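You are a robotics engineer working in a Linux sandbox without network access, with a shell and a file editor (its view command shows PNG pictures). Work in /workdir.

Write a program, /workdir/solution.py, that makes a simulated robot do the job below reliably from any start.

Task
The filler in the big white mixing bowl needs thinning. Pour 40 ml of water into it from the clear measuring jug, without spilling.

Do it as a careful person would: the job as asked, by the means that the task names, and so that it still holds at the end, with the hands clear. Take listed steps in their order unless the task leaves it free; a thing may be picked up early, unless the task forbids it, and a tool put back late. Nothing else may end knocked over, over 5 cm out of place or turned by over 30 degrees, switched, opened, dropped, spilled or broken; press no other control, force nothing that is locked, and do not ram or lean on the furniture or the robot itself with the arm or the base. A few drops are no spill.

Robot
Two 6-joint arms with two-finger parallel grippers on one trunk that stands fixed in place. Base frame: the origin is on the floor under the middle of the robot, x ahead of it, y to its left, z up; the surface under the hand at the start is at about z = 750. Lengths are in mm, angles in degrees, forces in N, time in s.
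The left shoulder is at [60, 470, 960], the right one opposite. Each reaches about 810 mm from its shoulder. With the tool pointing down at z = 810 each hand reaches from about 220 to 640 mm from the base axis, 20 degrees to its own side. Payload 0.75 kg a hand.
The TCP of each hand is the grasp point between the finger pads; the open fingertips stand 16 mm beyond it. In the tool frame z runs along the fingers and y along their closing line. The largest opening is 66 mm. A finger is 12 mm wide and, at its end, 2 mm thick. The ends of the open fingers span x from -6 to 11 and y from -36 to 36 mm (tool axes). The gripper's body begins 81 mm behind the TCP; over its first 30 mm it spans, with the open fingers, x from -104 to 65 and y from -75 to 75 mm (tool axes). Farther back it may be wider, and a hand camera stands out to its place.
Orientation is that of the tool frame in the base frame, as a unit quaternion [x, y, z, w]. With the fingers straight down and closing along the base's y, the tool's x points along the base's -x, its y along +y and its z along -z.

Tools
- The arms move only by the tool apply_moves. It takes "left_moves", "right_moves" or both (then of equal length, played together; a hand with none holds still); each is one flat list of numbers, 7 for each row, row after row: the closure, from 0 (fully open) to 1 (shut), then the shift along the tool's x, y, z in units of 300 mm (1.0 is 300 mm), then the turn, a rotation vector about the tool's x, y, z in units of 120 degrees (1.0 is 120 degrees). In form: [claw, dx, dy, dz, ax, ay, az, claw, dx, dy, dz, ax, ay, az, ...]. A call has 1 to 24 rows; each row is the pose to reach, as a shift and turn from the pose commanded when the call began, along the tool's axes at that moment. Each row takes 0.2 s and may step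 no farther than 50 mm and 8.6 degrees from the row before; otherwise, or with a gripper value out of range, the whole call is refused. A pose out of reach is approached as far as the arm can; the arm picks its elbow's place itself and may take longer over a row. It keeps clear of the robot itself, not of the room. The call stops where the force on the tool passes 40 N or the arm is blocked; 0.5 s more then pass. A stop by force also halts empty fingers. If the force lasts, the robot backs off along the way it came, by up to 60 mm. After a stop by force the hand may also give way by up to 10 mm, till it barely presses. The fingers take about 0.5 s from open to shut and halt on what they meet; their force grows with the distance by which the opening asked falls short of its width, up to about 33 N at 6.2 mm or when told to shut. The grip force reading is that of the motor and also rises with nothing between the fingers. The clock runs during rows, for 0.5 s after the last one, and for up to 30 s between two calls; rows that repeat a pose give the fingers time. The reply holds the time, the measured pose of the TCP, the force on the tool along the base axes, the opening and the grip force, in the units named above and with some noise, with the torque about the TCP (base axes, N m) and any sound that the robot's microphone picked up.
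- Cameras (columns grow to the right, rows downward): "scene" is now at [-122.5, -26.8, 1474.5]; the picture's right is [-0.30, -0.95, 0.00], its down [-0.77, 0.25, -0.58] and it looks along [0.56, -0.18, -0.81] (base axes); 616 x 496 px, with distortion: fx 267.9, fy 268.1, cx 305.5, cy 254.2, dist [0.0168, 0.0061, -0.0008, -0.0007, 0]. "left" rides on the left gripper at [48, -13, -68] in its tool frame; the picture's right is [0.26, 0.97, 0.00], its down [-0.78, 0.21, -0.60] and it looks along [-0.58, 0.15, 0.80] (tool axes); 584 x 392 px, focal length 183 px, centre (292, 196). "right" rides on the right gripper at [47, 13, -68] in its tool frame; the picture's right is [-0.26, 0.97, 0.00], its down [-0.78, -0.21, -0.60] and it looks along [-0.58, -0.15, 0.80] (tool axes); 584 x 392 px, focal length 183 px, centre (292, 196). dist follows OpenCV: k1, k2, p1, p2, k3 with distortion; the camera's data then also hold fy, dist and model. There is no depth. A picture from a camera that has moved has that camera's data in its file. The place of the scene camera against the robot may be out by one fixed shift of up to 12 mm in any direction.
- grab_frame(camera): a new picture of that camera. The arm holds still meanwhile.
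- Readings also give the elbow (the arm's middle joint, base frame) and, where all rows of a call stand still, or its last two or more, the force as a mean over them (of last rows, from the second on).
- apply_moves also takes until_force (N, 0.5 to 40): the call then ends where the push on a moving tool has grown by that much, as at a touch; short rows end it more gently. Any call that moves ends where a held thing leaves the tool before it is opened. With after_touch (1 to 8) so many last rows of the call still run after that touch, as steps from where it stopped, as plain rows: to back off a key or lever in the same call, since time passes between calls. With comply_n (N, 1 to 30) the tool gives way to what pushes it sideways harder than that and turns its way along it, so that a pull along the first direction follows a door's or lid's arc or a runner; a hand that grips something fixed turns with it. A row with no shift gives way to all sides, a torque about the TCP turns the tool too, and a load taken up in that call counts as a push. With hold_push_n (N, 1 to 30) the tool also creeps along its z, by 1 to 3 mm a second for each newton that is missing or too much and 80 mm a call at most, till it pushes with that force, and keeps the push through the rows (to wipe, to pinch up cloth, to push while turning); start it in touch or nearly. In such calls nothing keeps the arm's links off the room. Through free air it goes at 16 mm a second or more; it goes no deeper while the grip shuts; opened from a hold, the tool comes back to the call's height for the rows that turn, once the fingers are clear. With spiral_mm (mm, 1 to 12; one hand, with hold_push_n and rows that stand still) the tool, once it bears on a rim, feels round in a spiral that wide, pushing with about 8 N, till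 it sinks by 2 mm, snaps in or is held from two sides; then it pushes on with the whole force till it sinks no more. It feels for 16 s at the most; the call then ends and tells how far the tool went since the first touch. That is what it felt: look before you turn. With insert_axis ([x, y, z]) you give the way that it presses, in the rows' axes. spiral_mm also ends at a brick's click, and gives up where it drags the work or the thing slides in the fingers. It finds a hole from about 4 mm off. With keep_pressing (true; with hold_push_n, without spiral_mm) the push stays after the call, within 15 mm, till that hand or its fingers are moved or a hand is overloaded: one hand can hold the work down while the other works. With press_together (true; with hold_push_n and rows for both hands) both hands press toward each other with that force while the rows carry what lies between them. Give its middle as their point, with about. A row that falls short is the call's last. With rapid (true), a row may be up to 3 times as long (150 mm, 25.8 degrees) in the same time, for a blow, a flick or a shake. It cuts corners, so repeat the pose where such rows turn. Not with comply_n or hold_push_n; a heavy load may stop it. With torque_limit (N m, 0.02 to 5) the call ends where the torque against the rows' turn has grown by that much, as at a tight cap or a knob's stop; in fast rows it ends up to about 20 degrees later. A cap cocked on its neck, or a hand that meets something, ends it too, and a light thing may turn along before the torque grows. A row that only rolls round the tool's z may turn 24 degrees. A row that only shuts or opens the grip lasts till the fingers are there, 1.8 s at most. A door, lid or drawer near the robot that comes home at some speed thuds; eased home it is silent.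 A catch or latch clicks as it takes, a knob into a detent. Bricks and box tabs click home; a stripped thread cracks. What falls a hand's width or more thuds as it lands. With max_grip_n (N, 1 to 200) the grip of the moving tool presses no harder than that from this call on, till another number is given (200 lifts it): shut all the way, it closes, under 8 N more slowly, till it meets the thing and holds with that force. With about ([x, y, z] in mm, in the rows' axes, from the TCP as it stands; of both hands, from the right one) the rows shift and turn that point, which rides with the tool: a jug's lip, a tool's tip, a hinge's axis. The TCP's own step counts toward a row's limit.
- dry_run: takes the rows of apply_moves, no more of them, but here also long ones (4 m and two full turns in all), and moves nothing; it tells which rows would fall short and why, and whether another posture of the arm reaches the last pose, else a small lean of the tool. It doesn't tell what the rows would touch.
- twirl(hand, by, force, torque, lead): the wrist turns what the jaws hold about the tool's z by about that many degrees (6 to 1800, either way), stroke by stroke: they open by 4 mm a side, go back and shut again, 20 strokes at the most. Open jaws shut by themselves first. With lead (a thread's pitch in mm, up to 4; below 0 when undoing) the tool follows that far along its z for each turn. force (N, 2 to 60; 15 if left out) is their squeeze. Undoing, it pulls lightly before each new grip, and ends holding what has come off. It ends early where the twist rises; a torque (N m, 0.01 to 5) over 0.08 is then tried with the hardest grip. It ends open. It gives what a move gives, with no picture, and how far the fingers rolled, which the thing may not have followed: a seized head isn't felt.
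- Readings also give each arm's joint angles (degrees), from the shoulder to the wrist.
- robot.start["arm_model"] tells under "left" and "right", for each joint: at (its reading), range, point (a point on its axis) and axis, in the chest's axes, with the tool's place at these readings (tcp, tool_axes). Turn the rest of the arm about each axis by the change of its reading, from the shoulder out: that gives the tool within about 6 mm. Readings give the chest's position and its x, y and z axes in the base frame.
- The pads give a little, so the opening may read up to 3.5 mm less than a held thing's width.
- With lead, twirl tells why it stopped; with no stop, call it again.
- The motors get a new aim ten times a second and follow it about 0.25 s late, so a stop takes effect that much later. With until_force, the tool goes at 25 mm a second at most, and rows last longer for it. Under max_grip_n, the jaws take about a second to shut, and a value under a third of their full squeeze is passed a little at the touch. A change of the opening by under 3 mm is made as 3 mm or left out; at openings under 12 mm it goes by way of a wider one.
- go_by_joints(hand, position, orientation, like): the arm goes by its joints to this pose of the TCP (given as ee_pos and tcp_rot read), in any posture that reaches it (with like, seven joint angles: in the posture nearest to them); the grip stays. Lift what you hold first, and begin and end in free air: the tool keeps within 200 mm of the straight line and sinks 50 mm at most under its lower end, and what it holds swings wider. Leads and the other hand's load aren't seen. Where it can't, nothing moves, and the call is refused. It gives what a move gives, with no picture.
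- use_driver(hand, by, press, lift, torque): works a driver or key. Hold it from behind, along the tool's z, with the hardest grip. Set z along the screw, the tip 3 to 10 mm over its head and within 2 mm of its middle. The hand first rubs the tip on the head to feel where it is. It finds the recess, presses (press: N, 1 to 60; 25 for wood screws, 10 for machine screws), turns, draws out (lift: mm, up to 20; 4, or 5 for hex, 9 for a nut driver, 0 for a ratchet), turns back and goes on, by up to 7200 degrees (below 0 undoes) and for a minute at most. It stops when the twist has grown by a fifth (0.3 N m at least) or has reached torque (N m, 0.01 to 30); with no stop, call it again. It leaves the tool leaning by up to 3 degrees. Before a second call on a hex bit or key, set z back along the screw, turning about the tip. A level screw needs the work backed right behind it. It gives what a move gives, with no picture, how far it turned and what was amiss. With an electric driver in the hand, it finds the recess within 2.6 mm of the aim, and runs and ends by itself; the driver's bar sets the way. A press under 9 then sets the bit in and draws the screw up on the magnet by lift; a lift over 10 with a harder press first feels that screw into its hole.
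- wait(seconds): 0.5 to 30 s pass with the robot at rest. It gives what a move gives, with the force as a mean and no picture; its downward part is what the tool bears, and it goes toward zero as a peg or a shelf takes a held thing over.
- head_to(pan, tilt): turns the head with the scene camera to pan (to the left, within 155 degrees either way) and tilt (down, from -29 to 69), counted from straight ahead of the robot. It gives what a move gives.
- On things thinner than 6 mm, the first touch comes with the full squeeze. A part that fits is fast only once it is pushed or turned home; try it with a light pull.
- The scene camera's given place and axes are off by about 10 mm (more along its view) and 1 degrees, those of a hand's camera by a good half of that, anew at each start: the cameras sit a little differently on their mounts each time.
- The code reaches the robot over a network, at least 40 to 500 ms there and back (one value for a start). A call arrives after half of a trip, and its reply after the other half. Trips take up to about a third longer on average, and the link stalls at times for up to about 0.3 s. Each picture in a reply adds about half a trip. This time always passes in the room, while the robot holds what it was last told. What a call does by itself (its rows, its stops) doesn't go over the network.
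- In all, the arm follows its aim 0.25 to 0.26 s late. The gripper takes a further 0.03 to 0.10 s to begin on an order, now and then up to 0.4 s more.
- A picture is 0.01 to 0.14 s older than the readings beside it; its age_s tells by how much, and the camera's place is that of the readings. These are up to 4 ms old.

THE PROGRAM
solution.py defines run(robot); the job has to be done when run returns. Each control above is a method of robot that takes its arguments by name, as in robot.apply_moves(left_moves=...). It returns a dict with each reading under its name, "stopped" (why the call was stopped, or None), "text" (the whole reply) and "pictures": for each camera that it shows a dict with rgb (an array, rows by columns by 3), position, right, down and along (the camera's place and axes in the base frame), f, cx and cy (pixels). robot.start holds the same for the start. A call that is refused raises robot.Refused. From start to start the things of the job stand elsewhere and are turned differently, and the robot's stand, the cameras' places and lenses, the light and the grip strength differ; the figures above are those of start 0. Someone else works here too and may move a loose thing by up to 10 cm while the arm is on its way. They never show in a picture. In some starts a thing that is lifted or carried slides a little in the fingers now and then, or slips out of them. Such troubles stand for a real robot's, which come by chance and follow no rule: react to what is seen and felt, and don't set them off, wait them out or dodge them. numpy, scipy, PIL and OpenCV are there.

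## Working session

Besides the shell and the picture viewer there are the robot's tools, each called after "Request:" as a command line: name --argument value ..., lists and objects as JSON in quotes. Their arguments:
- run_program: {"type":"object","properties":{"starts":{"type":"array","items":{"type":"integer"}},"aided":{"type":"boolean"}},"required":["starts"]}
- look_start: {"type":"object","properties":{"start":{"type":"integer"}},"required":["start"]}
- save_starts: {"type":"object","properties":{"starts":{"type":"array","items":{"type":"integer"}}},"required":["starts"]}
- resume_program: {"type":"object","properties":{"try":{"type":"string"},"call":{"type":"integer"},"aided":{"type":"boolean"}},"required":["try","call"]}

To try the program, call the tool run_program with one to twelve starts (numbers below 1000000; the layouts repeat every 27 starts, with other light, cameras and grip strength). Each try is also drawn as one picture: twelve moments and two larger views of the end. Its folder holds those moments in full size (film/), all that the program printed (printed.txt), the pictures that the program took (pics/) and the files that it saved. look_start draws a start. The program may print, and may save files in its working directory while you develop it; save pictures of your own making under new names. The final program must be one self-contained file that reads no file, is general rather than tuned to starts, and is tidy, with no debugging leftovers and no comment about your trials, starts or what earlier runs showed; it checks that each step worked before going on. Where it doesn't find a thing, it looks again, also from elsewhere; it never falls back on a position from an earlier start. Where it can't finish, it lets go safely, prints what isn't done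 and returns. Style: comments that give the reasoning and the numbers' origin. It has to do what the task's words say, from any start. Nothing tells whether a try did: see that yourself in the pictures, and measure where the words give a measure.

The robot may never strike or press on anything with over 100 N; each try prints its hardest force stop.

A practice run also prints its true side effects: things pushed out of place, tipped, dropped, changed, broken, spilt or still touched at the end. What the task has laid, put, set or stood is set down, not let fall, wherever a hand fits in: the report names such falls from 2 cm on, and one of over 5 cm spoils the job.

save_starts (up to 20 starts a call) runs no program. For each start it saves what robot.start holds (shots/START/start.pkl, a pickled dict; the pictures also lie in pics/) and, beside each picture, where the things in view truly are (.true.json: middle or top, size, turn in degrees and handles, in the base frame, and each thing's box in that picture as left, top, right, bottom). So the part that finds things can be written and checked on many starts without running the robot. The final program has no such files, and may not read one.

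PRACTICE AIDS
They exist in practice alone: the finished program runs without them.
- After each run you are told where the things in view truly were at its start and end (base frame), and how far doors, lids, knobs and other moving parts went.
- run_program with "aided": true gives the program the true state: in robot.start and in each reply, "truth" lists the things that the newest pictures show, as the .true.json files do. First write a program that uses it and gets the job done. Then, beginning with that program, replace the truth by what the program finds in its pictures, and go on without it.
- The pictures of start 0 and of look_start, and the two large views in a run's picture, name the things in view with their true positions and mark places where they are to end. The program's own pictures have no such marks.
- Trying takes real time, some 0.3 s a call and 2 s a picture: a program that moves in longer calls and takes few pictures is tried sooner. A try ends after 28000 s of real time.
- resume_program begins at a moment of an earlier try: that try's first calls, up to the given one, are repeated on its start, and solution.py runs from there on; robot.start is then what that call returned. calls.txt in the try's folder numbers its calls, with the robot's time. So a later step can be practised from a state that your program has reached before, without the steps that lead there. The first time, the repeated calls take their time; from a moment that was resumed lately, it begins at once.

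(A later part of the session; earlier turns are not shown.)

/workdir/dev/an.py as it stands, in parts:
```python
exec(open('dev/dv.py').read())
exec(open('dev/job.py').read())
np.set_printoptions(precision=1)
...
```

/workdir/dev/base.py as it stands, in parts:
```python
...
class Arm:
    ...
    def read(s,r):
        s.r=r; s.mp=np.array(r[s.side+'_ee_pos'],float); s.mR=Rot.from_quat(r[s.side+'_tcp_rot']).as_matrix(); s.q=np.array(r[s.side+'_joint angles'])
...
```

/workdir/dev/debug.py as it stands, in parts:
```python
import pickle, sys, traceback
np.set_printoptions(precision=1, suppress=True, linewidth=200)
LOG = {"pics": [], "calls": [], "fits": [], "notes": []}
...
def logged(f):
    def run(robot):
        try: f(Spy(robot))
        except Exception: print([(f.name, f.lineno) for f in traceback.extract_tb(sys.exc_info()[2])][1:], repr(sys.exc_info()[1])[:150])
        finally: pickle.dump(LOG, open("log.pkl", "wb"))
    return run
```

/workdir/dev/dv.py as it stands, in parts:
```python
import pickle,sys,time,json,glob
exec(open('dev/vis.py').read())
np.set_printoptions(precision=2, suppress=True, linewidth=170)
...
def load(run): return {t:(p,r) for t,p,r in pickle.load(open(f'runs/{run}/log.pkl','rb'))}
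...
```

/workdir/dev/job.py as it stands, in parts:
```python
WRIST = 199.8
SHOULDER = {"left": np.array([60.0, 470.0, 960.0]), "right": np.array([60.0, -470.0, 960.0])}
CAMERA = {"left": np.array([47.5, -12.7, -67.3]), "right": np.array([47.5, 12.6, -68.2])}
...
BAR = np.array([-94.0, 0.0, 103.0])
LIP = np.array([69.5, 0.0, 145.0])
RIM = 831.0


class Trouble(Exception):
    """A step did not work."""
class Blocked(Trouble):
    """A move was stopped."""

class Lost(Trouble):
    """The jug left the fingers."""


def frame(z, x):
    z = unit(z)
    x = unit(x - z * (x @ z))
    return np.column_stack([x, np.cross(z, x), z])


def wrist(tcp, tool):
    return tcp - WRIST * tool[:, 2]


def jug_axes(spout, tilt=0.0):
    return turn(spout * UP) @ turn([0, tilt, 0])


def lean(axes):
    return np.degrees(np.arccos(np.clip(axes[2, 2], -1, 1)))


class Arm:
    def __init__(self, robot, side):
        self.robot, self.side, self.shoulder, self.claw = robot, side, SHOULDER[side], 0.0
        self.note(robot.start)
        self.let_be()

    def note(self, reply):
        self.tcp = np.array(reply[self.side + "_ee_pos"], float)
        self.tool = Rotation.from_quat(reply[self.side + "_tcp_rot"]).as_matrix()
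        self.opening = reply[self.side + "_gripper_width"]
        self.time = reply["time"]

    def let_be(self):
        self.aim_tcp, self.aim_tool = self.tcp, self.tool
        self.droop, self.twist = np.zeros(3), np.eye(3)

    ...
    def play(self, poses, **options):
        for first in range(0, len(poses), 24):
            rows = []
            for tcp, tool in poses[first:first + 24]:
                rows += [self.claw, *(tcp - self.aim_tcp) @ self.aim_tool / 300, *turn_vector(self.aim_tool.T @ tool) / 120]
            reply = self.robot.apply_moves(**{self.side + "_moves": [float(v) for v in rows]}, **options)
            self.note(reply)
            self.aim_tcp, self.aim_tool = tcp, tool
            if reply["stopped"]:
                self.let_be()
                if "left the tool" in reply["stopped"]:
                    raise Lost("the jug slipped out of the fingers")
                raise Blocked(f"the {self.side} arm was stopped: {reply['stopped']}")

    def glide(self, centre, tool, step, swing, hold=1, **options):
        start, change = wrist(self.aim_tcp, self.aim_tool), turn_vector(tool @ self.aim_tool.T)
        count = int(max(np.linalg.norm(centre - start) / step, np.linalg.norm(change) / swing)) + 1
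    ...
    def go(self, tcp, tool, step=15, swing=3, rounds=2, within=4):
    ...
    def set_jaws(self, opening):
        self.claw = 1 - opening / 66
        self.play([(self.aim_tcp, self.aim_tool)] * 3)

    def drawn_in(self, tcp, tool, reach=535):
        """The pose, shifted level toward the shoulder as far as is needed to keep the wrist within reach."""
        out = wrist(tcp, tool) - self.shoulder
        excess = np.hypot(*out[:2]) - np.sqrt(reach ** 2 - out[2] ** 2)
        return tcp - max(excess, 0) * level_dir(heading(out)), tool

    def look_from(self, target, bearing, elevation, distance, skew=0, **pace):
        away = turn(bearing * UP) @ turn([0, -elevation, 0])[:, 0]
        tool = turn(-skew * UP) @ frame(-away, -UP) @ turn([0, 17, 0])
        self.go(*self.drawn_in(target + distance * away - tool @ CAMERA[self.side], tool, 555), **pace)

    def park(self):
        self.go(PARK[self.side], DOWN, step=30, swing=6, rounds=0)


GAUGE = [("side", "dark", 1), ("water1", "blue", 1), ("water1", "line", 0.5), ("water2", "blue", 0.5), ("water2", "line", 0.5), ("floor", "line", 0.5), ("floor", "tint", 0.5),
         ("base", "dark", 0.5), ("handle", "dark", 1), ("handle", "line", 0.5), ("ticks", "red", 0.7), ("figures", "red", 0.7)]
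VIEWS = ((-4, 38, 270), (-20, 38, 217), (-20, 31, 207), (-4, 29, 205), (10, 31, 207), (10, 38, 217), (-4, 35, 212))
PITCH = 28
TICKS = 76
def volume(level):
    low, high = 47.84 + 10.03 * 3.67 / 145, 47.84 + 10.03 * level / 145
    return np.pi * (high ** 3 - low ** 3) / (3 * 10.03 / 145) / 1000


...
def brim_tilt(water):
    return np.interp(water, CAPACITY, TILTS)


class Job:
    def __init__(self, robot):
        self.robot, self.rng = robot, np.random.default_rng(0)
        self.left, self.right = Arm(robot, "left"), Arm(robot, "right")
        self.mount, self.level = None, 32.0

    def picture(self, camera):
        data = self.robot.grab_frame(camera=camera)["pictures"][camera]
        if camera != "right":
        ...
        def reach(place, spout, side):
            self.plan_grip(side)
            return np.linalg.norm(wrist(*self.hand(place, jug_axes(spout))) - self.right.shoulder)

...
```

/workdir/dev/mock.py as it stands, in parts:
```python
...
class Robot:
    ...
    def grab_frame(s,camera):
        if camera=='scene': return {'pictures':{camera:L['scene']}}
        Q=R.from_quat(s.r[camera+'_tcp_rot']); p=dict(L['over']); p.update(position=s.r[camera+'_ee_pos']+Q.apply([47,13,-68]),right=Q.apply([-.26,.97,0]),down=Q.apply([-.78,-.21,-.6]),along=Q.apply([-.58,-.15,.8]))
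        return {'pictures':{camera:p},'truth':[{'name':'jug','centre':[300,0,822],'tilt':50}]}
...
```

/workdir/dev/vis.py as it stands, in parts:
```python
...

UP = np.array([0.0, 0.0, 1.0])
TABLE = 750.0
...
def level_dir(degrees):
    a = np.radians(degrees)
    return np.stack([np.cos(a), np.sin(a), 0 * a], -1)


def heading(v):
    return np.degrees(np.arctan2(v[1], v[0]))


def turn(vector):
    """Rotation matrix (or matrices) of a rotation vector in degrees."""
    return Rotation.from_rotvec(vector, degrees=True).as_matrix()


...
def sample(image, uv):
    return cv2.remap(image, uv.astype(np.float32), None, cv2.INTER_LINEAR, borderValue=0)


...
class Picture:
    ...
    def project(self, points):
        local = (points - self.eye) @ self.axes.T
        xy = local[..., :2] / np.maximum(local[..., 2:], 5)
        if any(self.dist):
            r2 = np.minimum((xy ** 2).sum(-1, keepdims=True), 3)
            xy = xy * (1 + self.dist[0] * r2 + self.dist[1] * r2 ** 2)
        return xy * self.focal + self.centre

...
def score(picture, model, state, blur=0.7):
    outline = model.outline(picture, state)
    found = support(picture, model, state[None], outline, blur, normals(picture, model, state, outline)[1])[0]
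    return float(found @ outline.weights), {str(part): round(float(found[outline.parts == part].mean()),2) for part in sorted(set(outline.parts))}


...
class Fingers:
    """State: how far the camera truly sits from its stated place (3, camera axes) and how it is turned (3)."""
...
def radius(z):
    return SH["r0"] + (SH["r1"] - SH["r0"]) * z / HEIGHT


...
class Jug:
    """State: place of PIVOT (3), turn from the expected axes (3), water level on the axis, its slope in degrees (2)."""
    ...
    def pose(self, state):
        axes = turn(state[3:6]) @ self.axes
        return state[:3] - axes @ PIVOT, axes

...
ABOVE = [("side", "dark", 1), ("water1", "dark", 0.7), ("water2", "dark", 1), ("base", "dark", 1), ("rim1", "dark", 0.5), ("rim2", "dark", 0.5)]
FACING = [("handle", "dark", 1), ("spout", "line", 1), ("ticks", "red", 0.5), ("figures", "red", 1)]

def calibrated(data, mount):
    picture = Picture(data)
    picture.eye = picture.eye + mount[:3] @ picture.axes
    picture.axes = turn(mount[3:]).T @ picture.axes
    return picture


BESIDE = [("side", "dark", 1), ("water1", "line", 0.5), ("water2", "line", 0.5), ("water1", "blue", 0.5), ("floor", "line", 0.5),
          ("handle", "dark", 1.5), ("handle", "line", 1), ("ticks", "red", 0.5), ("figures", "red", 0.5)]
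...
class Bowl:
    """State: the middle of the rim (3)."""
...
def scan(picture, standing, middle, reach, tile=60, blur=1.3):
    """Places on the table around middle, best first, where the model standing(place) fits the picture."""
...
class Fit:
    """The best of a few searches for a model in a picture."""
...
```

```bash
cd /workdir; cp dev/job.py dev/job_019.py; cp dev/vis.py dev/vis_019.py; python - <<'E'
s=open('dev/vis.py').read()
s=s.replace('FACING = [("handle", "dark", 1), ("spout", "line", 1), ("ticks", "red", 0.5), ("figures", "red", 1)]',
 'FACING = [("handle", "dark", 1), ("handle", "line", 0.5), ("spout", "line", 1), ("ticks", "red", 1), ("figures", "red", 2)]')
s=s.replace('UP = np.array([0.0, 0.0, 1.0])','cv2.setNumThreads(1)\n\nUP = np.array([0.0, 0.0, 1.0])')
open('dev/vis.py','w').write(s)
j=open('dev/job.py').read()
j=j[:j.index('class Job:')]
j=j.replace("self.robot, self.side, self.shoulder, self.claw = robot, side, SHOULDER[side], 0.0","self.robot, self.side, self.shoulder = robot, side, SHOULDER[side]\n        self.claw, self.holds = 0.0, False")
j=j.replace('''            if reply["stopped"]:
                self.let_be()
                if "left the tool" in reply["stopped"]:
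                    raise Lost("the jug slipped out of the fingers")
                raise Blocked(f"the {self.side} arm was stopped: {reply['stopped']}")
''','''            if reply["stopped"]:
                self.let_be()
            if self.holds and (self.opening < GRIPPED[0] or "left the tool" in (reply["stopped"] or "")):
                self.holds = False
                raise Trouble("the jug slipped out of the fingers")
            if reply["stopped"]:
                raise Blocked(f"the {self.side} arm was stopped ({reply['stopped']})")
''')
j=j.replace('''class Lost(Trouble):
    """The jug left the fingers."""


''','')
j=j.replace("RIM = 831.0\n","RIM = 831.0\nGRIPPED = 2.5, 14\nAMOUNT, NEAR = 40.0, 3.5\n")
j=j.replace('''    def look_from(self, target, bearing, elevation, distance, skew=0, **pace):
        away = turn(bearing * UP) @ turn([0, -elevation, 0])[:, 0]
        tool = turn(-skew * UP) @ frame(-away, -UP) @ turn([0, 17, 0])
        self.go(*self.drawn_in(target + distance * away - tool @ CAMERA[self.side], tool, 555), **pace)
''','''    def reach(self, tcp, tool):
        return np.linalg.norm(wrist(tcp, tool) - self.shoulder)

    def viewpoint(self, target, bearing, elevation, distance, skew=0):
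        away = turn(bearing * UP) @ turn([0, -elevation, 0])[:, 0]
        tool = turn(-skew * UP) @ frame(-away, -UP) @ turn([0, 17, 0])
        return target + distance * away - tool @ CAMERA[self.side], tool

    def look_from(self, tcp, tool):
        self.go(*self.drawn_in(tcp, tool, 555), step=30, swing=6, rounds=0)
''')
j=j.replace("VIEWS = ((-4, 38, 270), (-20, 38, 217), (-20, 31, 207), (-4, 29, 205), (10, 31, 207), (10, 38, 217), (-4, 35, 212))","VIEWS = ((-4, 38, 270), (-18, 36, 214), (-18, 31, 207), (-4, 29, 205), (10, 31, 207), (6, 37, 215))")
j+='''def planned_grip(side):
    c, s = np.cos(np.radians(PITCH)), np.sin(np.radians(PITCH))
    axes = frame(np.array([0, side * c, -s]), -UP)
    return BAR + 14 * axes[:, 2], axes


def hand_pose(grip, base, axes, back=0.0):
    tool = axes @ grip[1]
    return base + axes @ grip[0] - back * tool[:, 2], tool


class Job:
    def __init__(self, robot):
        self.robot, self.rng = robot, np.random.default_rng(0)
        self.left, self.right = Arm(robot, "left"), Arm(robot, "right")
        self.mount, self.level, self.origin = None, 32.0, None
        self.poured, self.dipped, self.near_jug = 0.0, False, False

    def picture(self, camera):
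        data = self.robot.grab_frame(camera=camera)["pictures"][camera]
        if camera != "right":
            return Picture(data, gap=3 if camera == "scene" else 5)
        if self.mount is None:
            picture, arm = Picture(data), self.right
            self.mount = Fit(picture, Fingers(picture, arm.tcp, arm.tool, arm.opening), self.rng).state
        return calibrated(data, self.mount)

    def spot_bowl(self, picture, middle, reach):
        place = scan(picture, lambda place: Bowl([*place, RIM], [5, 5, 1]), middle, reach)[0][1]
        start = np.r_[place, RIM]
        model = Bowl(start, np.full(3, 4.0))
        model.prior += np.outer(start - picture.eye, start - picture.eye) * 0.04 ** 2
        return Fit(picture, model, self.rng, widest=2)

    def survey(self, pan):
        self.left.park()
        self.right.park()
        self.robot.head_to(pan=pan, tilt=50)
        picture = self.room = self.picture("scene")
        seen = self.spot_bowl(picture, np.array([600.0, -80.0]), 300)
        if seen.merit < 40:
            return []
        self.bowl = seen.state
        places = []
        for _, place in scan(picture, lambda place: Jug(picture, np.r_[place, TABLE], np.eye(3), 35, np.ones(9), ABOVE), np.array([400.0, -50.0]), 300):
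            if 220 < place[0] < 620 and all(np.linalg.norm(place - other) > 130 for other in places + [self.bowl[:2]]):
                places.append(place)
        return places[:2]

    def overview(self, place, bearings):
        self.right.claw = 0.0
        for bearing in bearings:
            self.right.look_from(*self.right.viewpoint(np.r_[place[:2], TABLE + 70], bearing, 55, 290))
            picture = self.picture("right")
            guess = scan(picture, lambda place: Jug(picture, np.r_[place, TABLE], np.eye(3), self.level, np.ones(9), ABOVE), place, 120, blur=3)[0][1]
            body = Fit(picture, Jug(picture, np.r_[guess, TABLE], np.eye(3), self.level, [8, 8, 5, .3, .3, .1, 8, .05, .05], ABOVE, 2.0), self.rng, widest=6)
            if body.merit < 30:
                continue
            place, axes = body.model.pose(body.state)
            spread, angles = [2, 2, 2, .3, .3, 3, 2, .05, .05], np.arange(0, 360, 3)
            turned = [Jug(picture, place, axes @ jug_axes(a), body.state[6], spread, FACING) for a in angles]
            merits = np.array([score(picture, model, model.expected)[0] for model in turned])
            best = merits.argmax()
            if merits[best] < max(merits[np.abs(wrapped(angles - angles[best])) > 25].max() + 4, 10):
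                continue
            seen = Fit(picture, Jug(picture, place, turned[best].axes, body.state[6], spread, ABOVE + FACING, 0.5), self.rng, widest=3)
            base, axes = seen.model.pose(seen.state)
            self.place, self.spout = np.r_[base[:2], TABLE], heading(axes[:, 0])
            if self.origin is None:
                self.origin, self.level = self.place, seen.state[6]
            return True
        return False

    def locate(self):
        if self.origin is not None and self.overview(self.place, (285, 245, 205)):
            return
        for pan in (-4, -25, 15):
            if any(self.overview(place, (200, 240, 280)) for place in self.survey(pan)):
                return
        raise Trouble("the bowl and the standing jug were not found")

    def gauge_view(self, base, spout, aside, elevation, distance):
        return self.left.viewpoint(base + 33 * UP, spout + TICKS + aside, elevation, distance, 32)

    def suits(self, place, spout, slack):
        return (abs(spout - 40) < 24 and place[0] > 334 - slack
                and self.right.reach(*hand_pose(planned_grip(1), place, jug_axes(spout))) < 480 + slack
                and self.left.reach(*self.gauge_view(place, spout, *VIEWS[2])) < 545 + slack)

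    def plan_stand(self, side):
        def darkest(place):
            ring = self.room.project(place + 75 * level_dir(np.arange(0, 360, 10)))
            return np.percentile(sample(self.room.channels["table"], ring[None]), 8)

        steps = [np.array([x, y, 0]) for x in range(-200, 201, 20) for y in range(-200, 201, 20)]
        bare = np.percentile(self.room.channels["table"], 92) - 0.5
        for place in self.origin + sorted(steps, key=np.linalg.norm):
            if np.linalg.norm((place - self.bowl)[:2]) > 260 and darkest(place) > bare:
                for spout in (40, 32):
                    if self.suits(place, spout, 0) and self.right.reach(*hand_pose(planned_grip(side), place, jug_axes(spout))) < 500:
                        return place, spout
        raise Trouble("there is no free place within reach to stand the jug")

    def gauge(self):
        base, axes, level = self.place, jug_axes(self.spout), self.level
        spread, wobble, levels = [14, 14, 12, .3, .3, 4, 4, .05, .05], 3.0, []
        self.left.claw = 0.9
        for view in VIEWS:
            self.left.look_from(*self.gauge_view(base, self.spout, *view))
            picture = self.picture("left")
            seen = Fit(picture, Jug(picture, base, axes, level, spread, GAUGE, wobble), self.rng, tries=2 if levels else 5)
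            if seen.merit > 35:
                base, axes = seen.model.pose(seen.state)
                levels.append(seen.state[6])
                spread, wobble, level = [4, 4, 4, .5, .5, 1.5, 2, .05, .05], 1.0, np.median(levels)
            elif not levels:
                break
        self.left.look_from(*self.gauge_view(base, self.spout, -10, 45, 370))
        agreed = [other for other in levels if abs(other - level) < 0.6]
        if len(agreed) >= 4:
            self.level = np.mean(agreed)
            return volume(self.level)

    def measure(self):
        for _ in range(5):
            self.locate()
            if not self.suits(self.place, self.spout, 45):
                self.left.park()
                axes = jug_axes(self.spout)
                self.handle(1 if axes[:, 1] @ (self.place + axes @ BAR - self.right.shoulder) > 0 else -1)
            elif water := self.gauge():
                return water
        raise Trouble("the water in the jug could not be measured")

    def handle(self, side, work=None):
        self.stand = self.plan_stand(side)
        try:
            self.take(side)
            if work:
                work()
        except Trouble as trouble:
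            print(f"Starting over, since {trouble}.")
        self.put_away()

    def take(self, side):
        arm, grip = self.right, planned_grip(side)
        base, axes = self.place, jug_axes(self.spout)
        arm.claw = 1 - 30 / 66
        tcp, tool = hand_pose(grip, base + 110 * UP, axes, 90)
        arm.go(*arm.drawn_in(tcp, tool @ turn([0, 35, 0]), 550), step=25, swing=6, rounds=0)
        self.near_jug = True
        spread, wobble = [10, 10, 10, .3, .3, 3, 3, .05, .05], 2.5
        for back in (125, 55, 55, 55):
            arm.go(*hand_pose(grip, base, axes, back), step=14, swing=4, rounds=3 if back == 55 else 1, within=3 if back == 55 else 12)
            picture = self.picture("right")
            seen = Fit(picture, Jug(picture, base, axes, self.level, spread, BESIDE, wobble), self.rng, tries=2 if back == 55 else 3)
            if seen.merit < (15 if back == 55 else 28):
                raise Trouble("the jug's handle is not where it was seen")
            base, axes = seen.model.pose(seen.state)
            spread, wobble = [3, 3, 3, .5, .5, 1, 1, .05, .05], 0.5
            if back == 55 and np.linalg.norm(hand_pose(grip, base, axes, back)[0] - arm.tcp) < 4:
                break
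        arm.go(*hand_pose(grip, base, axes, 25), step=8, rounds=1, within=4)
        arm.go(*hand_pose(grip, base, axes), step=8, rounds=2, within=3)
        arm.set_jaws(0)
        if not GRIPPED[0] < arm.opening < GRIPPED[1]:
            raise Trouble("the fingers did not shut on the handle")
        arm.holds, self.side, self.home = True, side, (base, axes)
        self.grip = (arm.tcp - base) @ axes, axes.T @ arm.tool
        self.carry(base + 30 * UP, axes, step=6, rounds=1, within=10)
        arm.go(*self.aloft(base, axes), step=15, rounds=0)

    def jug(self):
        axes = self.right.tool @ self.grip[1].T
        return self.right.tcp - axes @ self.grip[0], axes

    def carry(self, base, axes, **pace):
        self.right.go(*self.right.drawn_in(*hand_pose(self.grip, base, axes), 560), **pace)

    def aloft(self, base, axes):
        return self.right.drawn_in(*hand_pose(self.grip, base + 150 * UP, axes))

    def swing_over(self, *there):
        """Where the hand must pass from one side of the forearm to the other, it does so high and far out."""
        arm = self.right
        outward = [(wrist(*pose) - arm.shoulder) * [1, 1, 0] for pose in ((arm.tcp, arm.tool), there)]
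        if np.cross(outward[0], arm.tool[:, 2])[2] * np.cross(outward[1], there[1][:, 2])[2] < 0:
            bearing = heading(outward[0] + outward[1])
            tool = jug_axes(bearing - 90 * self.side) @ self.grip[1]
            arm.go(arm.shoulder + 470 * level_dir(bearing) + 175 * UP + WRIST * tool[:, 2], tool, step=20, swing=4, rounds=0)
        arm.go(*there, step=20, swing=4, rounds=0)

    def put_down(self):
        arm, (base, axes), (place, spout) = self.right, self.home, self.stand
        if self.tilt() > 25:
            arm.go(*self.pour_pose(12, 80), swing=4, rounds=0)
        grip_height = hand_pose(self.grip, base, axes)[0][2]
        axes = turn((spout - heading(axes[:, 0])) * UP) @ axes
        hanging = axes @ turn([0, -4, 0])
        base = np.r_[place[:2], base[2]] + (axes - hanging) @ BAR
        self.swing_over(*self.aloft(base, hanging))
        self.carry(base + 75 * UP, hanging, rounds=1, within=8)
        self.carry(base + 45 * UP, hanging, step=10, rounds=0)
        self.place = place
        for _ in range(4):
            height = arm.tcp[2]
            with suppress(Blocked):
                arm.glide(wrist(arm.aim_tcp, arm.aim_tool) - (height - grip_height + 30) * UP, arm.aim_tool, 5, 3, 0, until_force=7)
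            if arm.tcp[2] < grip_height + 8 or arm.tcp[2] > height - 3:
                break
        self.touched(arm.tcp[2] - grip_height)
        arm.holds = False

    def touched(self, height):
        pass

    def put_away(self):
        arm = self.right
        for _ in range(3):
            if arm.holds:
                with suppress(Trouble):
                    self.put_down()
        if arm.holds:
            raise Trouble("the jug could not be set down")
        if self.near_jug:
            arm.set_jaws(30)
            away = -level_dir(heading(arm.tool[:, 2]))
            arm.go(arm.tcp + 55 * away + 5 * UP, arm.tool, step=10, rounds=0)
            arm.go(*arm.drawn_in(arm.tcp + 25 * away + 100 * UP, arm.tool), step=25, rounds=0)
            self.near_jug = False

    def pour_pose(self, tilt, rise=0.0):
        """The wrist stays where it brings the lip over the bowl at 65 degrees."""
        arm = self.right
        spout = heading(self.bowl - arm.shoulder) - 70
        axes = jug_axes(spout, 65)
        lip = np.r_[self.bowl[:2], RIM + 115 + rise] - 12 * level_dir(spout)
        tool = jug_axes(spout, tilt) @ self.grip[1]
        centre = wrist(*hand_pose(self.grip, lip - axes @ LIP, axes))
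        return arm.drawn_in(centre + WRIST * tool[:, 2], tool, np.clip(np.linalg.norm(centre - arm.shoulder) - 40, 535, 570))

    def tilt(self):
        return lean(self.jug()[1])

    def tip(self, angles):
        arm, axis = self.right, self.jug()[1][:, 1]
        tools = [turn(angle * axis) @ arm.aim_tool for angle in angles]
        arm.play([(wrist(arm.aim_tcp, arm.aim_tool) + WRIST * tool[:, 2], tool) for tool in tools])

    def over_bowl(self, tilt):
        arm = self.right
        self.swing_over(*self.pour_pose(15, 80))
        for _ in range(3):
            arm.go(*self.pour_pose(tilt, 95), rounds=1, within=12)
            seen = self.spot_bowl(self.picture("scene"), self.bowl, 120)
            if seen.merit < 35:
                break
            if np.linalg.norm((seen.state - self.bowl)[:2]) < 25:
                return
            self.bowl = seen.state
        raise Trouble("the bowl is not where it was seen")

    def pour(self, water):
        arm, brim = self.right, brim_tilt(water)
        self.over_bowl(brim - 26)
        self.frames = []
        for step in range(5):
            arm.go(*self.pour_pose(brim - 24 + 2 * step, 80 - 20 * step), step=10, swing=1, rounds=0)
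            self.snap()
        for short in (12, 8.5, 5, 2):
            missing = brim - short - self.lead(water) - self.tilt()
            if missing > 1:
                self.tip([*ramp(0, missing, 0.8), missing])
                self.snap()
        base, axes = self.jug()
        if np.linalg.norm((base + axes @ LIP - self.bowl)[:2]) > 70:
            raise Trouble("the spout does not reach far enough over the bowl")
        peak = brim + self.excess() - self.lead(water) - self.tilt()
        self.dipped = True
        self.tip([*ramp(0, peak, 1), *[peak] * 3, *ramp(peak, -6, 1.5)])
        self.after(peak)

    def do(self):
        water = self.measure()
        for _ in range(ROUNDS):
            self.dipped = False
            self.handle(1, lambda: self.pour(water))
            before, water = water, self.measure()
            if self.dipped:
                self.poured += before - water
            if self.poured > AMOUNT - NEAR:
                return
        raise Trouble("too many dips fell short")

    def finish(self):
        self.put_away()
        self.left.park()
        self.right.park()


ROUNDS = 8


def ramp(start, end, step):
    return np.linspace(start, end, int(abs(end - start) / step) + 2)[1:]


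def wrapped(degrees):
    return (degrees + 180) % 360 - 180
'''
open('dev/job.py','w').write(j)
s=open('dev/vis.py').read()
if 'suppress' not in s: open('dev/vis.py','w').write('from contextlib import suppress\n\n'+s)
E
cat > dev/x7.py <<'E'

def true_tilt():
    j = [t for t in LOG["pics"][-1][2]["truth"] or [] if "jug" in t["name"]]
    return j[0].get("tilt", 0) if j else np.nan
def touched(self, height):
    self.picture("right"); note("touch", height)
def snap(self):
    self.picture("right"); self.frames.append((len(LOG["pics"]) - 1, true_tilt() - self.tilt()))
def lead(self, water): return np.nanmean([f[1] for f in self.frames[-6:]])
def excess(self):
    want = AMOUNT - self.poured; want = 0.8 * want if want > 12 else want
    self.over = np.interp(want, [1, 2.7, 6.6, 24, 31, 40], [2, 2.7, 3.5, 5, 5.6, 6.5]) + self.dice.normal(0, 0.3)
    return self.over
def after(self, peak):
    frames = list(self.frames); self.snap()
    note("dip", self.over, peak, self.lead(0), frames, self.frames[-1], self.right.opening)
_take, _gauge, _stand = Job.take, Job.gauge, Job.plan_stand
def take(self, side):
    _take(self, side); note("grip", side, self.right.opening, *self.grip, self.home)
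def gauge(self):
    water = _gauge(self); note("level", water, self.level); print("water", water and round(water, 1), "at", round(self.left.time)); return water
def plan_stand(self, side):
    stand = _stand(self, side); note("stand", *stand); return stand
for f in (touched, snap, lead, excess, after, take, gauge, plan_stand): setattr(Job, f.__name__, f)
ROUNDS = 3
def experiment(robot):
    job = Job(robot); job.dice = np.random.default_rng(int(robot.start["pictures"]["scene"]["rgb"].sum() % 100000))
    job.do(); job.finish()
run = logged(experiment)
E
cat dev/vis.py dev/job.py dev/debug.py dev/x7.py > solution.py; python -c "import solution"
cat > dev/paths.py <<'E'
import sys,json,glob,types,numpy as np
sys.path.insert(0,'/workdir'); import solution as S, pickle
from scipy.spatial.transform import Rotation as R
B={}; exec(open('dev/base.py').read(),B)
class Robot:
    def __init__(s,n):
        s.start=pickle.load(open(f'shots/{n}/start.pkl','rb')); s.r={k:v for k,v in s.start.items() if k!='pictures'}; s.tr={'left':[],'right':[]}; s.tag='turn'
    def apply_moves(s,**k):
        for side in('left','right'):
            if side+'_moves' in k:
                Q=R.from_quat(s.r[side+'_tcp_rot']); p=np.array(s.r[side+'_ee_pos'])
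                rows=np.reshape(k[side+'_moves'],(-1,7)); d=np.diff(np.vstack([np.zeros(7),rows]),axis=0)
                assert len(rows)<=24 and np.linalg.norm(d[:,1:4],axis=1).max()*300<=50 and np.linalg.norm(d[:,4:],axis=1).max()*120<=8.6,(np.linalg.norm(d[:,1:4],axis=1).max()*300,np.linalg.norm(d[:,4:],axis=1).max()*120)
                if 'until_force' in k: rows=rows[:-6]
                for row in rows:
                    P=p+Q.apply(row[1:4]*300); q=Q*R.from_rotvec(row[4:]*120,degrees=True); sol=B['ik'](side,P,q.as_matrix()); s.tr[side].append((s.tag,sol[0] if sol else np.full(6,np.nan),P,q.as_matrix()))
                s.r[side+'_ee_pos']=P; s.r[side+'_tcp_rot']=q.as_quat(); s.r[side+'_gripper_width']=max(66*(1-row[0]),8); s.r['time']+=len(rows)*.2+.75
        return dict(s.r,stopped=None)
    def wait(s,seconds): return dict(s.r,stopped=None)
    def head_to(s,**k): pass
class F:
    def __init__(s,pic,model,*a,**k): s.model=model; s.state=model.expected; s.merit=99
S.Fit=F; S.Job.spot_bowl=lambda job,*a:types.SimpleNamespace(state=job.bowl,merit=99); S.Job.picture=lambda s,c: types.SimpleNamespace(eye=np.zeros(3))
S.Job.snap=lambda s:None; S.Job.lead=lambda s,w:2.; S.Job.after=lambda s,p:None; S.Job.touched=lambda s,h:None; S.Job.excess=lambda s:5
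def hover(job,place,bs):
    for b in bs: job.right.look_from(*job.right.viewpoint(np.r_[place[:2],820],b,55,290))
for n in range(27):
    T={}
    for f in glob.glob(f'shots/{n}/pics/*.true.json'):
        d=json.load(open(f)); d=d if isinstance(d,list) else d.get('things',d)
        for t in d: T[t['name']]=t
    j=T['measuring jug']; base=np.array(j['centre'])-11.5*S.level_dir(j['yaw']); base[2]=750
    r=Robot(n); job=S.Job(r); job.bowl=np.r_[T['plastic mixing bowl']['centre'][:2],831]; a=job.right
    job.room=S.Picture(r.start['pictures']['scene'],3); job.room=types.SimpleNamespace(project=lambda p:p[:,:2]*0,channels={"table":np.zeros((9,9),np.float32)})
    job.left.park(); a.park(); hover(job,base,(200,240,280) if len(sys.argv)>1 else (200,)); job.origin=job.place=base; job.spout=S.wrapped(j['yaw']+180); ax=S.jug_axes(job.spout)
    ok=job.suits(base,job.spout,45); side=1 if ax[:, 1] @ (base + ax @ S.BAR - a.shoulder) > 0 else -1
    job.handle(side); place,spout=job.stand; hover(job,place,(285,245,205) if len(sys.argv)>1 else (285,)); job.place,job.spout=place,spout; t1=r.r['time']
    r.tag='gauge'; w=job.gauge(); r.tag='pour'; job.handle(1,lambda:job.pour(w)); hover(job,place,(285,)); t2=r.r['time']; job.finish()
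    out=''
    for sd,tag in (('right','turn'),('left','gauge'),('right','pour')):
        q=np.array([t[1] for t in r.tr[sd] if t[0]==tag]); out+=f' {tag} {q[:,2].min():.0f}<j4<{q[:,2].max():.0f} j5<{np.abs(q[:,3]).max():.0f} {q[:,4].min():.0f}<j6<{q[:,4].max():.0f} j7<{np.abs(q[:,5]).max():.0f}'
    P,Q=job.pour_pose(65); ax=Q@job.grip[1].T; lip=P-ax@job.grip[0]+ax@S.LIP
    pts=np.array([[x,y,z] for x in(-6,11) for y in(-8,8) for z in(16,0)]+[[x,y,z] for x in(-30,30) for y in(-35,35) for z in(-50,)]+[[x,y,-81] for x in(-104,0,65) for y in(-75,0,75)])
    W=np.vstack([t[2]+pts@t[3].T for t in r.tr['left'] if t[0]=='gauge'])-place; clear=np.hypot(np.hypot(W[:,0],W[:,1])-S.radius(W[:,2].clip(0,145)),(W[:,2]-145).clip(0)).min()
    print(n,side,int(ok),base[:2].round(),place[:2].round(),spout,'clr',round(clear),round(np.linalg.norm((lip-job.bowl)[:2])),out,round(t1),round(t2-t1))
E
python dev/paths.py | grep -v water
```

```text
0 1 0 [327. -62.] [347. -62.] 40 clr 30 12  turn 64<j4<113 j5<75 13<j6<95 j7<146 gauge 96<j4<112 j5<67 19<j6<91 j7<103 pour 67<j4<113 j5<86 37<j6<100 j7<146 50 85
1 1 0 [314. -41.] [354. -41.] 40 clr 30 12  turn 73<j4<109 j5<84 13<j6<106 j7<143 gauge 99<j4<115 j5<69 20<j6<91 j7<106 pour 67<j4<108 j5<89 37<j6<100 j7<143 50 86
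2 -1 0 [308. -71.] [348. -71.] 40 clr 30 12  turn 65<j4<145 j5<114 44<j6<119 j7<156 gauge 94<j4<111 j5<66 19<j6<91 j7<102 pour 71<j4<114 j5<92 36<j6<100 j7<147 50 86
3 -1 0 [318. -48.] [338. -48.] 40 clr 30 12  turn 65<j4<144 j5<121 38<j6<120 j7<155 gauge 101<j4<115 j5<70 18<j6<91 j7<105 pour 67<j4<113 j5<89 37<j6<100 j7<146 51 86
4 1 0 [ 322. -170.] [ 342. -170.] 40 clr 30 12  turn 80<j4<140 j5<114 11<j6<100 j7<156 gauge 70<j4<105 j5<53 23<j6<91 j7<85 pour 71<j4<125 j5<92 36<j6<100 j7<156 49 86
5 -1 0 [324. -12.] [344. -52.] 40 clr 30 12  turn 65<j4<131 j5<105 46<j6<119 j7<145 gauge 99<j4<114 j5<69 19<j6<91 j7<105 pour 67<j4<110 j5<86 37<j6<100 j7<141 51 85
6 1 0 [ 327. -177.] [ 347. -177.] 40 clr 30 12  turn 80<j4<131 j5<101 12<j6<100 j7<157 gauge 67<j4<105 j5<51 24<j6<91 j7<84 pour 67<j4<125 j5<89 37<j6<101 j7<156 50 85
7 -1 0 [343.  88.] [343. -52.] 40 clr 30 12  turn 59<j4<104 j5<71 49<j6<119 j7<145 gauge 99<j4<114 j5<69 19<j6<91 j7<105 pour 67<j4<111 j5<86 37<j6<100 j7<140 51 85
8 1 0 [376. -20.] [376. -20.] 40 clr 30 47  turn 61<j4<105 j5<81 14<j6<95 j7<139 gauge 99<j4<116 j5<68 23<j6<91 j7<108 pour 52<j4<100 j5<86 40<j6<100 j7<139 50 85
9 -1 0 [318. -60.] [338. -60.] 40 clr 30 12  turn 65<j4<147 j5<125 36<j6<120 j7<157 gauge 98<j4<114 j5<68 18<j6<91 j7<104 pour 67<j4<114 j5<89 37<j6<100 j7<147 50 85
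10 1 0 [312. -73.] [352. -73.] 40 clr 30 12  turn 74<j4<113 j5<80 13<j6<103 j7<147 gauge 93<j4<111 j5<65 20<j6<91 j7<101 pour 67<j4<113 j5<89 37<j6<100 j7<147 50 85
11 1 0 [380.   1.] [380.   1.] 40 clr 30 47  turn 57<j4<129 j5<113 37<j6<99 j7<143 gauge 101<j4<119 j5<70 25<j6<91 j7<111 pour 52<j4<96 j5<86 40<j6<100 j7<136 47 85
12 -1 0 [330.   6.] [350. -54.] 40 clr 30 12  turn 65<j4<109 j5<79 49<j6<119 j7<145 gauge 98<j4<113 j5<68 20<j6<91 j7<104 pour 67<j4<109 j5<86 37<j6<100 j7<140 50 85
13 -1 0 [362. -68.] [362. -68.] 40 clr 30 12  turn 65<j4<142 j5<119 38<j6<118 j7<153 gauge 92<j4<110 j5<65 21<j6<91 j7<102 pour 67<j4<110 j5<86 37<j6<100 j7<145 51 86
14 -1 0 [306. -79.] [346. -79.] 40 clr 30 12  turn 68<j4<122 j5<101 13<j6<118 j7<148 gauge 93<j4<111 j5<65 19<j6<91 j7<101 pour 71<j4<115 j5<92 36<j6<100 j7<148 57 85
15 1 0 [ 424. -142.] [ 404. -142.] 40 clr 30 47  turn 65<j4<109 j5<77 14<j6<106 j7<148 gauge 64<j4<103 j5<52 28<j6<91 j7<88 pour 51<j4<109 j5<82 42<j6<101 j7<148 51 86
16 -1 0 [ 322. -104.] [ 342. -104.] 40 clr 30 12  turn 77<j4<152 j5<126 37<j6<115 j7<161 gauge 88<j4<109 j5<63 19<j6<91 j7<97 pour 71<j4<119 j5<92 36<j6<100 j7<151 50 86
17 1 0 [302.   1.] [342.   1.] 40 clr 30 12  turn 49<j4<108 j5<74 14<j6<100 j7<140 gauge 102<j4<124 j5<76 20<j6<91 j7<112 pour 67<j4<104 j5<86 37<j6<100 j7<140 52 85
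18 -1 0 [298. -80.] [338. -80.] 40 clr 30 12  turn 69<j4<128 j5<81 47<j6<118 j7<149 gauge 94<j4<112 j5<66 18<j6<91 j7<101 pour 67<j4<117 j5<89 37<j6<100 j7<149 50 85
19 1 0 [ 338. -187.] [ 338. -187.] 40 clr 30 12  turn 80<j4<128 j5<88 13<j6<103 j7<158 gauge 65<j4<105 j5<50 24<j6<91 j7<82 pour 71<j4<128 j5<92 36<j6<101 j7<158 50 86
20 -1 0 [341. -46.] [341. -66.] 40 clr 30 12  turn 65<j4<116 j5<79 48<j6<119 j7<147 gauge 97<j4<113 j5<67 19<j6<91 j7<103 pour 67<j4<113 j5<89 37<j6<100 j7<145 49 86
21 1 0 [459.  70.] [399.  50.] 32 clr 30 47  turn 52<j4<102 j5<109 14<j6<96 j7<129 gauge 98<j4<121 j5<66 38<j6<91 j7<119 pour 51<j4<95 j5<85 41<j6<100 j7<129 48 85
22 1 0 [393. -92.] [393. -92.] 40 clr 30 47  turn 67<j4<107 j5<80 14<j6<102 j7<145 gauge 80<j4<106 j5<59 24<j6<91 j7<97 pour 52<j4<107 j5<86 40<j6<100 j7<145 51 85
23 -1 0 [ 396. -133.] [ 396. -133.] 40 clr 30 47  turn 78<j4<138 j5<103 43<j6<109 j7<152 gauge 69<j4<104 j5<54 26<j6<91 j7<90 pour 52<j4<110 j5<86 40<j6<100 j7<148 49 85
24 1 0 [ 374. -106.] [ 374. -106.] 40 clr 30 12  turn 73<j4<113 j5<80 13<j6<95 j7<148 gauge 81<j4<106 j5<59 23<j6<91 j7<95 pour 67<j4<113 j5<86 37<j6<100 j7<148 50 86
25 1 0 [ 392. -169.] [ 392. -169.] 40 clr 30 24  turn 80<j4<114 j5<81 13<j6<102 j7<152 gauge 59<j4<103 j5<50 28<j6<91 j7<84 pour 63<j4<114 j5<86 37<j6<102 j7<152 50 86
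26 -1 0 [302.  50.] [342. -50.] 40 clr 30 12  turn 65<j4<111 j5<86 49<j6<119 j7<145 gauge 100<j4<114 j5<69 19<j6<91 j7<105 pour 67<j4<110 j5<86 37<j6<100 j7<140 51 85
```

```bash
cd /workdir; cat > dev/mock2.py <<'E'
import pickle,sys,os,glob,time,cv2,numpy as np
sys.path.insert(0,'/workdir'); import solution as S
for run in sorted(glob.glob('runs/019_*/log.pkl')):
    L=pickle.load(open(run,'rb'))
    class Robot:
        start=pickle.load(open('shots/1/start.pkl','rb'))
        def apply_moves(s,**k): return L['pics'][1][2]
        def head_to(s,**k): pass
        def grab_frame(s,camera):
            d=dict(L['pics'][camera!='scene'][1]); d['rgb']=cv2.imdecode(d['rgb'],-1); return {'pictures':{camera:d}}
    S.Arm.glide=lambda s,*a,**k: s.note(L['pics'][1][2])
    job=S.Job(Robot()); t0=time.process_time()
    try: job.locate(); print(run[14:17],job.place.round(),round(job.spout),job.plan_stand(1),round(time.process_time()-t0,1),[round(f['merit']) for f in S.LOG['fits'][-4:]])
    except S.Trouble as e: print(run,e)
E
python dev/mock2.py
```

```text
110 [297. -77. 750.] 103 (array([336.6, -76.8, 750. ]), 40) 3.9 [97, 32, 46, 71]
112 [ 331. -186.  750.] -64 (array([ 350.5, -185.7,  750. ]), 40) 3.9 [84, 30, 53, 71]
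116 [349. -14. 750.] -78 (array([348.5, -13.8, 750. ]), 40) 3.6 [84, 29, 49, 69]
119 [387. -21. 750.] 5 (array([387.4, -20.7, 750. ]), 40) 3.4 [83, 37, 53, 71]
121 [374. -58. 750.] 101 (array([373.8, -58. , 750. ]), 40) 3.6 [83, 35, 51, 72]
runs/019_start122/log.pkl the bowl and the standing jug were not found
123 [ 408. -152.  750.] -104 (array([ 407.8, -152.4,  750. ]), 40) 4.2 [76, 28, 45, 65]
125 [292. -20. 750.] -91 (array([352.2, -19.8, 750. ]), 40) 4.4 [86, 32, 51, 71]
127 [ 317. -173.  750.] -89 (array([ 337.1, -172.6,  750. ]), 40) 4.4 [97, 26, 49, 67]
134 [301.  58. 750.] 99 (array([340.8,  58.4, 750. ]), 40) 4.6 [81, 33, 53, 79]
```

Request:
run_program --starts '[216,218,220,221,223,224,227,231,232,237,239,242]' --aided true

```text
start 216: the program ran to its end; ended at 535 s after 204 calls; force stops 0; side effects: spilled 28 ml or g; something was spilt; picture: runs/027_start216/film.png
truly, at the start (base frame, mm): measuring jug middle [326.0, -51.0, 822.0], turned 95.0 degrees; plastic mixing bowl middle [625.0, -94.0, 790.0], turned -90.0 degrees; tub lid middle [507.0, 133.0, 755.0], turned -90.0 degrees; plastic spoon middle [600.0, 109.0, 758.0], turned -72.0 degrees; plastic drop sheet middle [646.0, 38.0, 752.0], its own corners [[421.0, 388.0, 764.0], [432.0, -309.0, 756.0], [857.0, -302.0, 751.0], [809.0, 383.0, 757.0]], 100% lying open
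truly, at the end (base frame, mm): measuring jug middle [323.0, -45.0, 822.0], turned -136.0 degrees; plastic mixing bowl middle [625.0, -94.0, 791.0], turned -90.0 degrees; wooden tray middle [525.0, 625.0, 781.0], turned -90.0 degrees; tub lid middle [507.0, 133.0, 755.0], turned -90.0 degrees
water 237.7 at 111
water 204.4 at 305
water 171.1 at 526

start 218: the simulator could not run this start; take another

start 220: the program ran to its end; ended at 278 s after 105 calls; force stops 0; side effects: none; picture: runs/027_start220/film.png
truly, at the start (base frame, mm): measuring jug middle [317.0, -160.0, 822.0], turned 117.0 degrees; plastic mixing bowl middle [625.0, -194.0, 790.0], turned -90.0 degrees; tub lid middle [507.0, 33.0, 755.0], turned -90.0 degrees; plastic spoon middle [600.0, 9.0, 758.0], turned -72.0 degrees
truly, at the end (base frame, mm): measuring jug middle [336.0, -182.0, 822.0], turned -141.0 degrees; plastic mixing bowl middle [625.0, -194.0, 791.0], turned -90.0 degrees; wooden tray middle [525.0, 525.0, 781.0], turned -90.0 degrees
water 249.6 at 112
water 212.2 at 268

start 221: the program did not end by itself; ended at 78 s after 39 calls; force stops 0; side effects: none; picture: runs/027_start221/film.png
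truly, at the start (base frame, mm): measuring jug middle [327.0, -23.0, 822.0], turned -76.0 degrees; plastic mixing bowl middle [625.0, -94.0, 790.0], turned -90.0 degrees; tub lid middle [507.0, 133.0, 755.0], turned -90.0 degrees; plastic spoon middle [600.0, 109.0, 758.0], turned -72.0 degrees
truly, at the end (base frame, mm): measuring jug middle [350.0, -74.0, 822.0], turned -139.0 degrees; plastic mixing bowl middle [625.0, -94.0, 790.0], turned -90.0 degrees; tub lid middle [507.0, 133.0, 755.0], turned -90.0 degrees; plastic spoon middle [600.0, 109.0, 758.0], turned -72.0 degrees; plastic drop sheet middle [646.0, 38.0, 752.0], its own corners [[421.0, 388.0, 764.0], [432.0, -309.0, 756.0], [857.0, -302.0, 751.0], [809.0, 383.0, 757.0]], 100% lying open; filler tub middle [732.0, 87.0, 786.0], turned -76.0 degrees

start 223: the simulator could not run this start; take another

start 224: the simulator could not run this start; take another

start 227: the program ran to its end; ended at 497 s after 196 calls; force stops 0; side effects: spilled 9 ml or g; something was spilt; picture: runs/027_start227/film.png
truly, at the start (base frame, mm): measuring jug middle [369.0, 0.0, 822.0], turned -176.0 degrees; plastic mixing bowl middle [675.0, -94.0, 790.0], turned -90.0 degrees; tub lid middle [557.0, 133.0, 755.0], turned -90.0 degrees; plastic spoon middle [650.0, 109.0, 758.0], turned -72.0 degrees
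truly, at the end (base frame, mm): measuring jug middle [379.0, -30.0, 822.0], turned -157.0 degrees; plastic mixing bowl middle [675.0, -94.0, 791.0], turned -90.0 degrees
water 228.0 at 184
water 199.0 at 366
water 188.3 at 487

start 231: the program ran to its end; ended at 519 s after 236 calls; force stops 0; side effects: none; picture: runs/027_start231/film.png
truly, at the start (base frame, mm): measuring jug middle [426.0, -131.0, 822.0], turned 82.0 degrees; plastic mixing bowl middle [725.0, -144.0, 790.0], turned -90.0 degrees; tub lid middle [607.0, 83.0, 755.0], turned -90.0 degrees; plastic spoon middle [700.0, 59.0, 758.0], turned -72.0 degrees
truly, at the end (base frame, mm): measuring jug middle [381.0, -144.0, 822.0], turned -137.0 degrees; plastic mixing bowl middle [725.0, -144.0, 791.0], turned -90.0 degrees; tub lid middle [607.0, 83.0, 755.0], turned -90.0 degrees
water 221.3 at 94
water 198.2 at 224
water 191.1 at 401
water 185.3 at 519
[('experiment', 907), ('do', 831)] Trouble('too many dips fell short')

start 232: the simulator could not run this start; take another

start 237: the program ran to its end; ended at 454 s after 165 calls; force stops 0; side effects: none; picture: runs/027_start237/film.png
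truly, at the start (base frame, mm): measuring jug middle [451.0, 78.0, 822.0], turned 135.0 degrees; plastic mixing bowl middle [694.0, -120.0, 790.0], turned -135.0 degrees
truly, at the end (base frame, mm): measuring jug middle [403.0, 18.0, 822.0], turned -153.0 degrees; plastic mixing bowl middle [693.0, -120.0, 791.0], turned -135.0 degrees
water 212.8 at 108
water 185.2 at 251
water 175.5 at 443

start 239: the program ran to its end; ended at 385 s after 165 calls; force stops 0; side effects: none; picture: runs/027_start239/film.png
truly, at the start (base frame, mm): measuring jug middle [395.0, -144.0, 822.0], turned -94.0 degrees; plastic mixing bowl middle [675.0, -94.0, 790.0], turned -90.0 degrees; tub lid middle [557.0, 133.0, 755.0], turned -90.0 degrees
truly, at the end (base frame, mm): measuring jug middle [400.0, -146.0, 822.0], turned -146.0 degrees; plastic mixing bowl middle [675.0, -94.0, 791.0], turned -90.0 degrees
water 226.3 at 90
water 192.3 at 221
water 189.4 at 375

start 242: the program ran to its end; ended at 459 s after 176 calls; force stops 0; side effects: spilled 6 ml or g; something was spilt; picture: runs/027_start242/film.png
truly, at the start (base frame, mm): measuring jug middle [304.0, 40.0, 822.0], turned -82.0 degrees; plastic mixing bowl middle [625.0, -94.0, 790.0], turned -90.0 degrees; tub lid middle [507.0, 133.0, 755.0], turned -90.0 degrees; plastic spoon middle [600.0, 109.0, 758.0], turned -72.0 degrees
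truly, at the end (base frame, mm): measuring jug middle [347.0, 34.0, 822.0], turned -155.0 degrees; plastic mixing bowl middle [625.0, -94.0, 791.0], turned -90.0 degrees; wooden tray middle [525.0, 625.0, 781.0], turned -90.0 degrees; tub lid middle [507.0, 133.0, 755.0], turned -90.0 degrees
water 250.2 at 100
water 221.1 at 254
water 212.4 at 447
```

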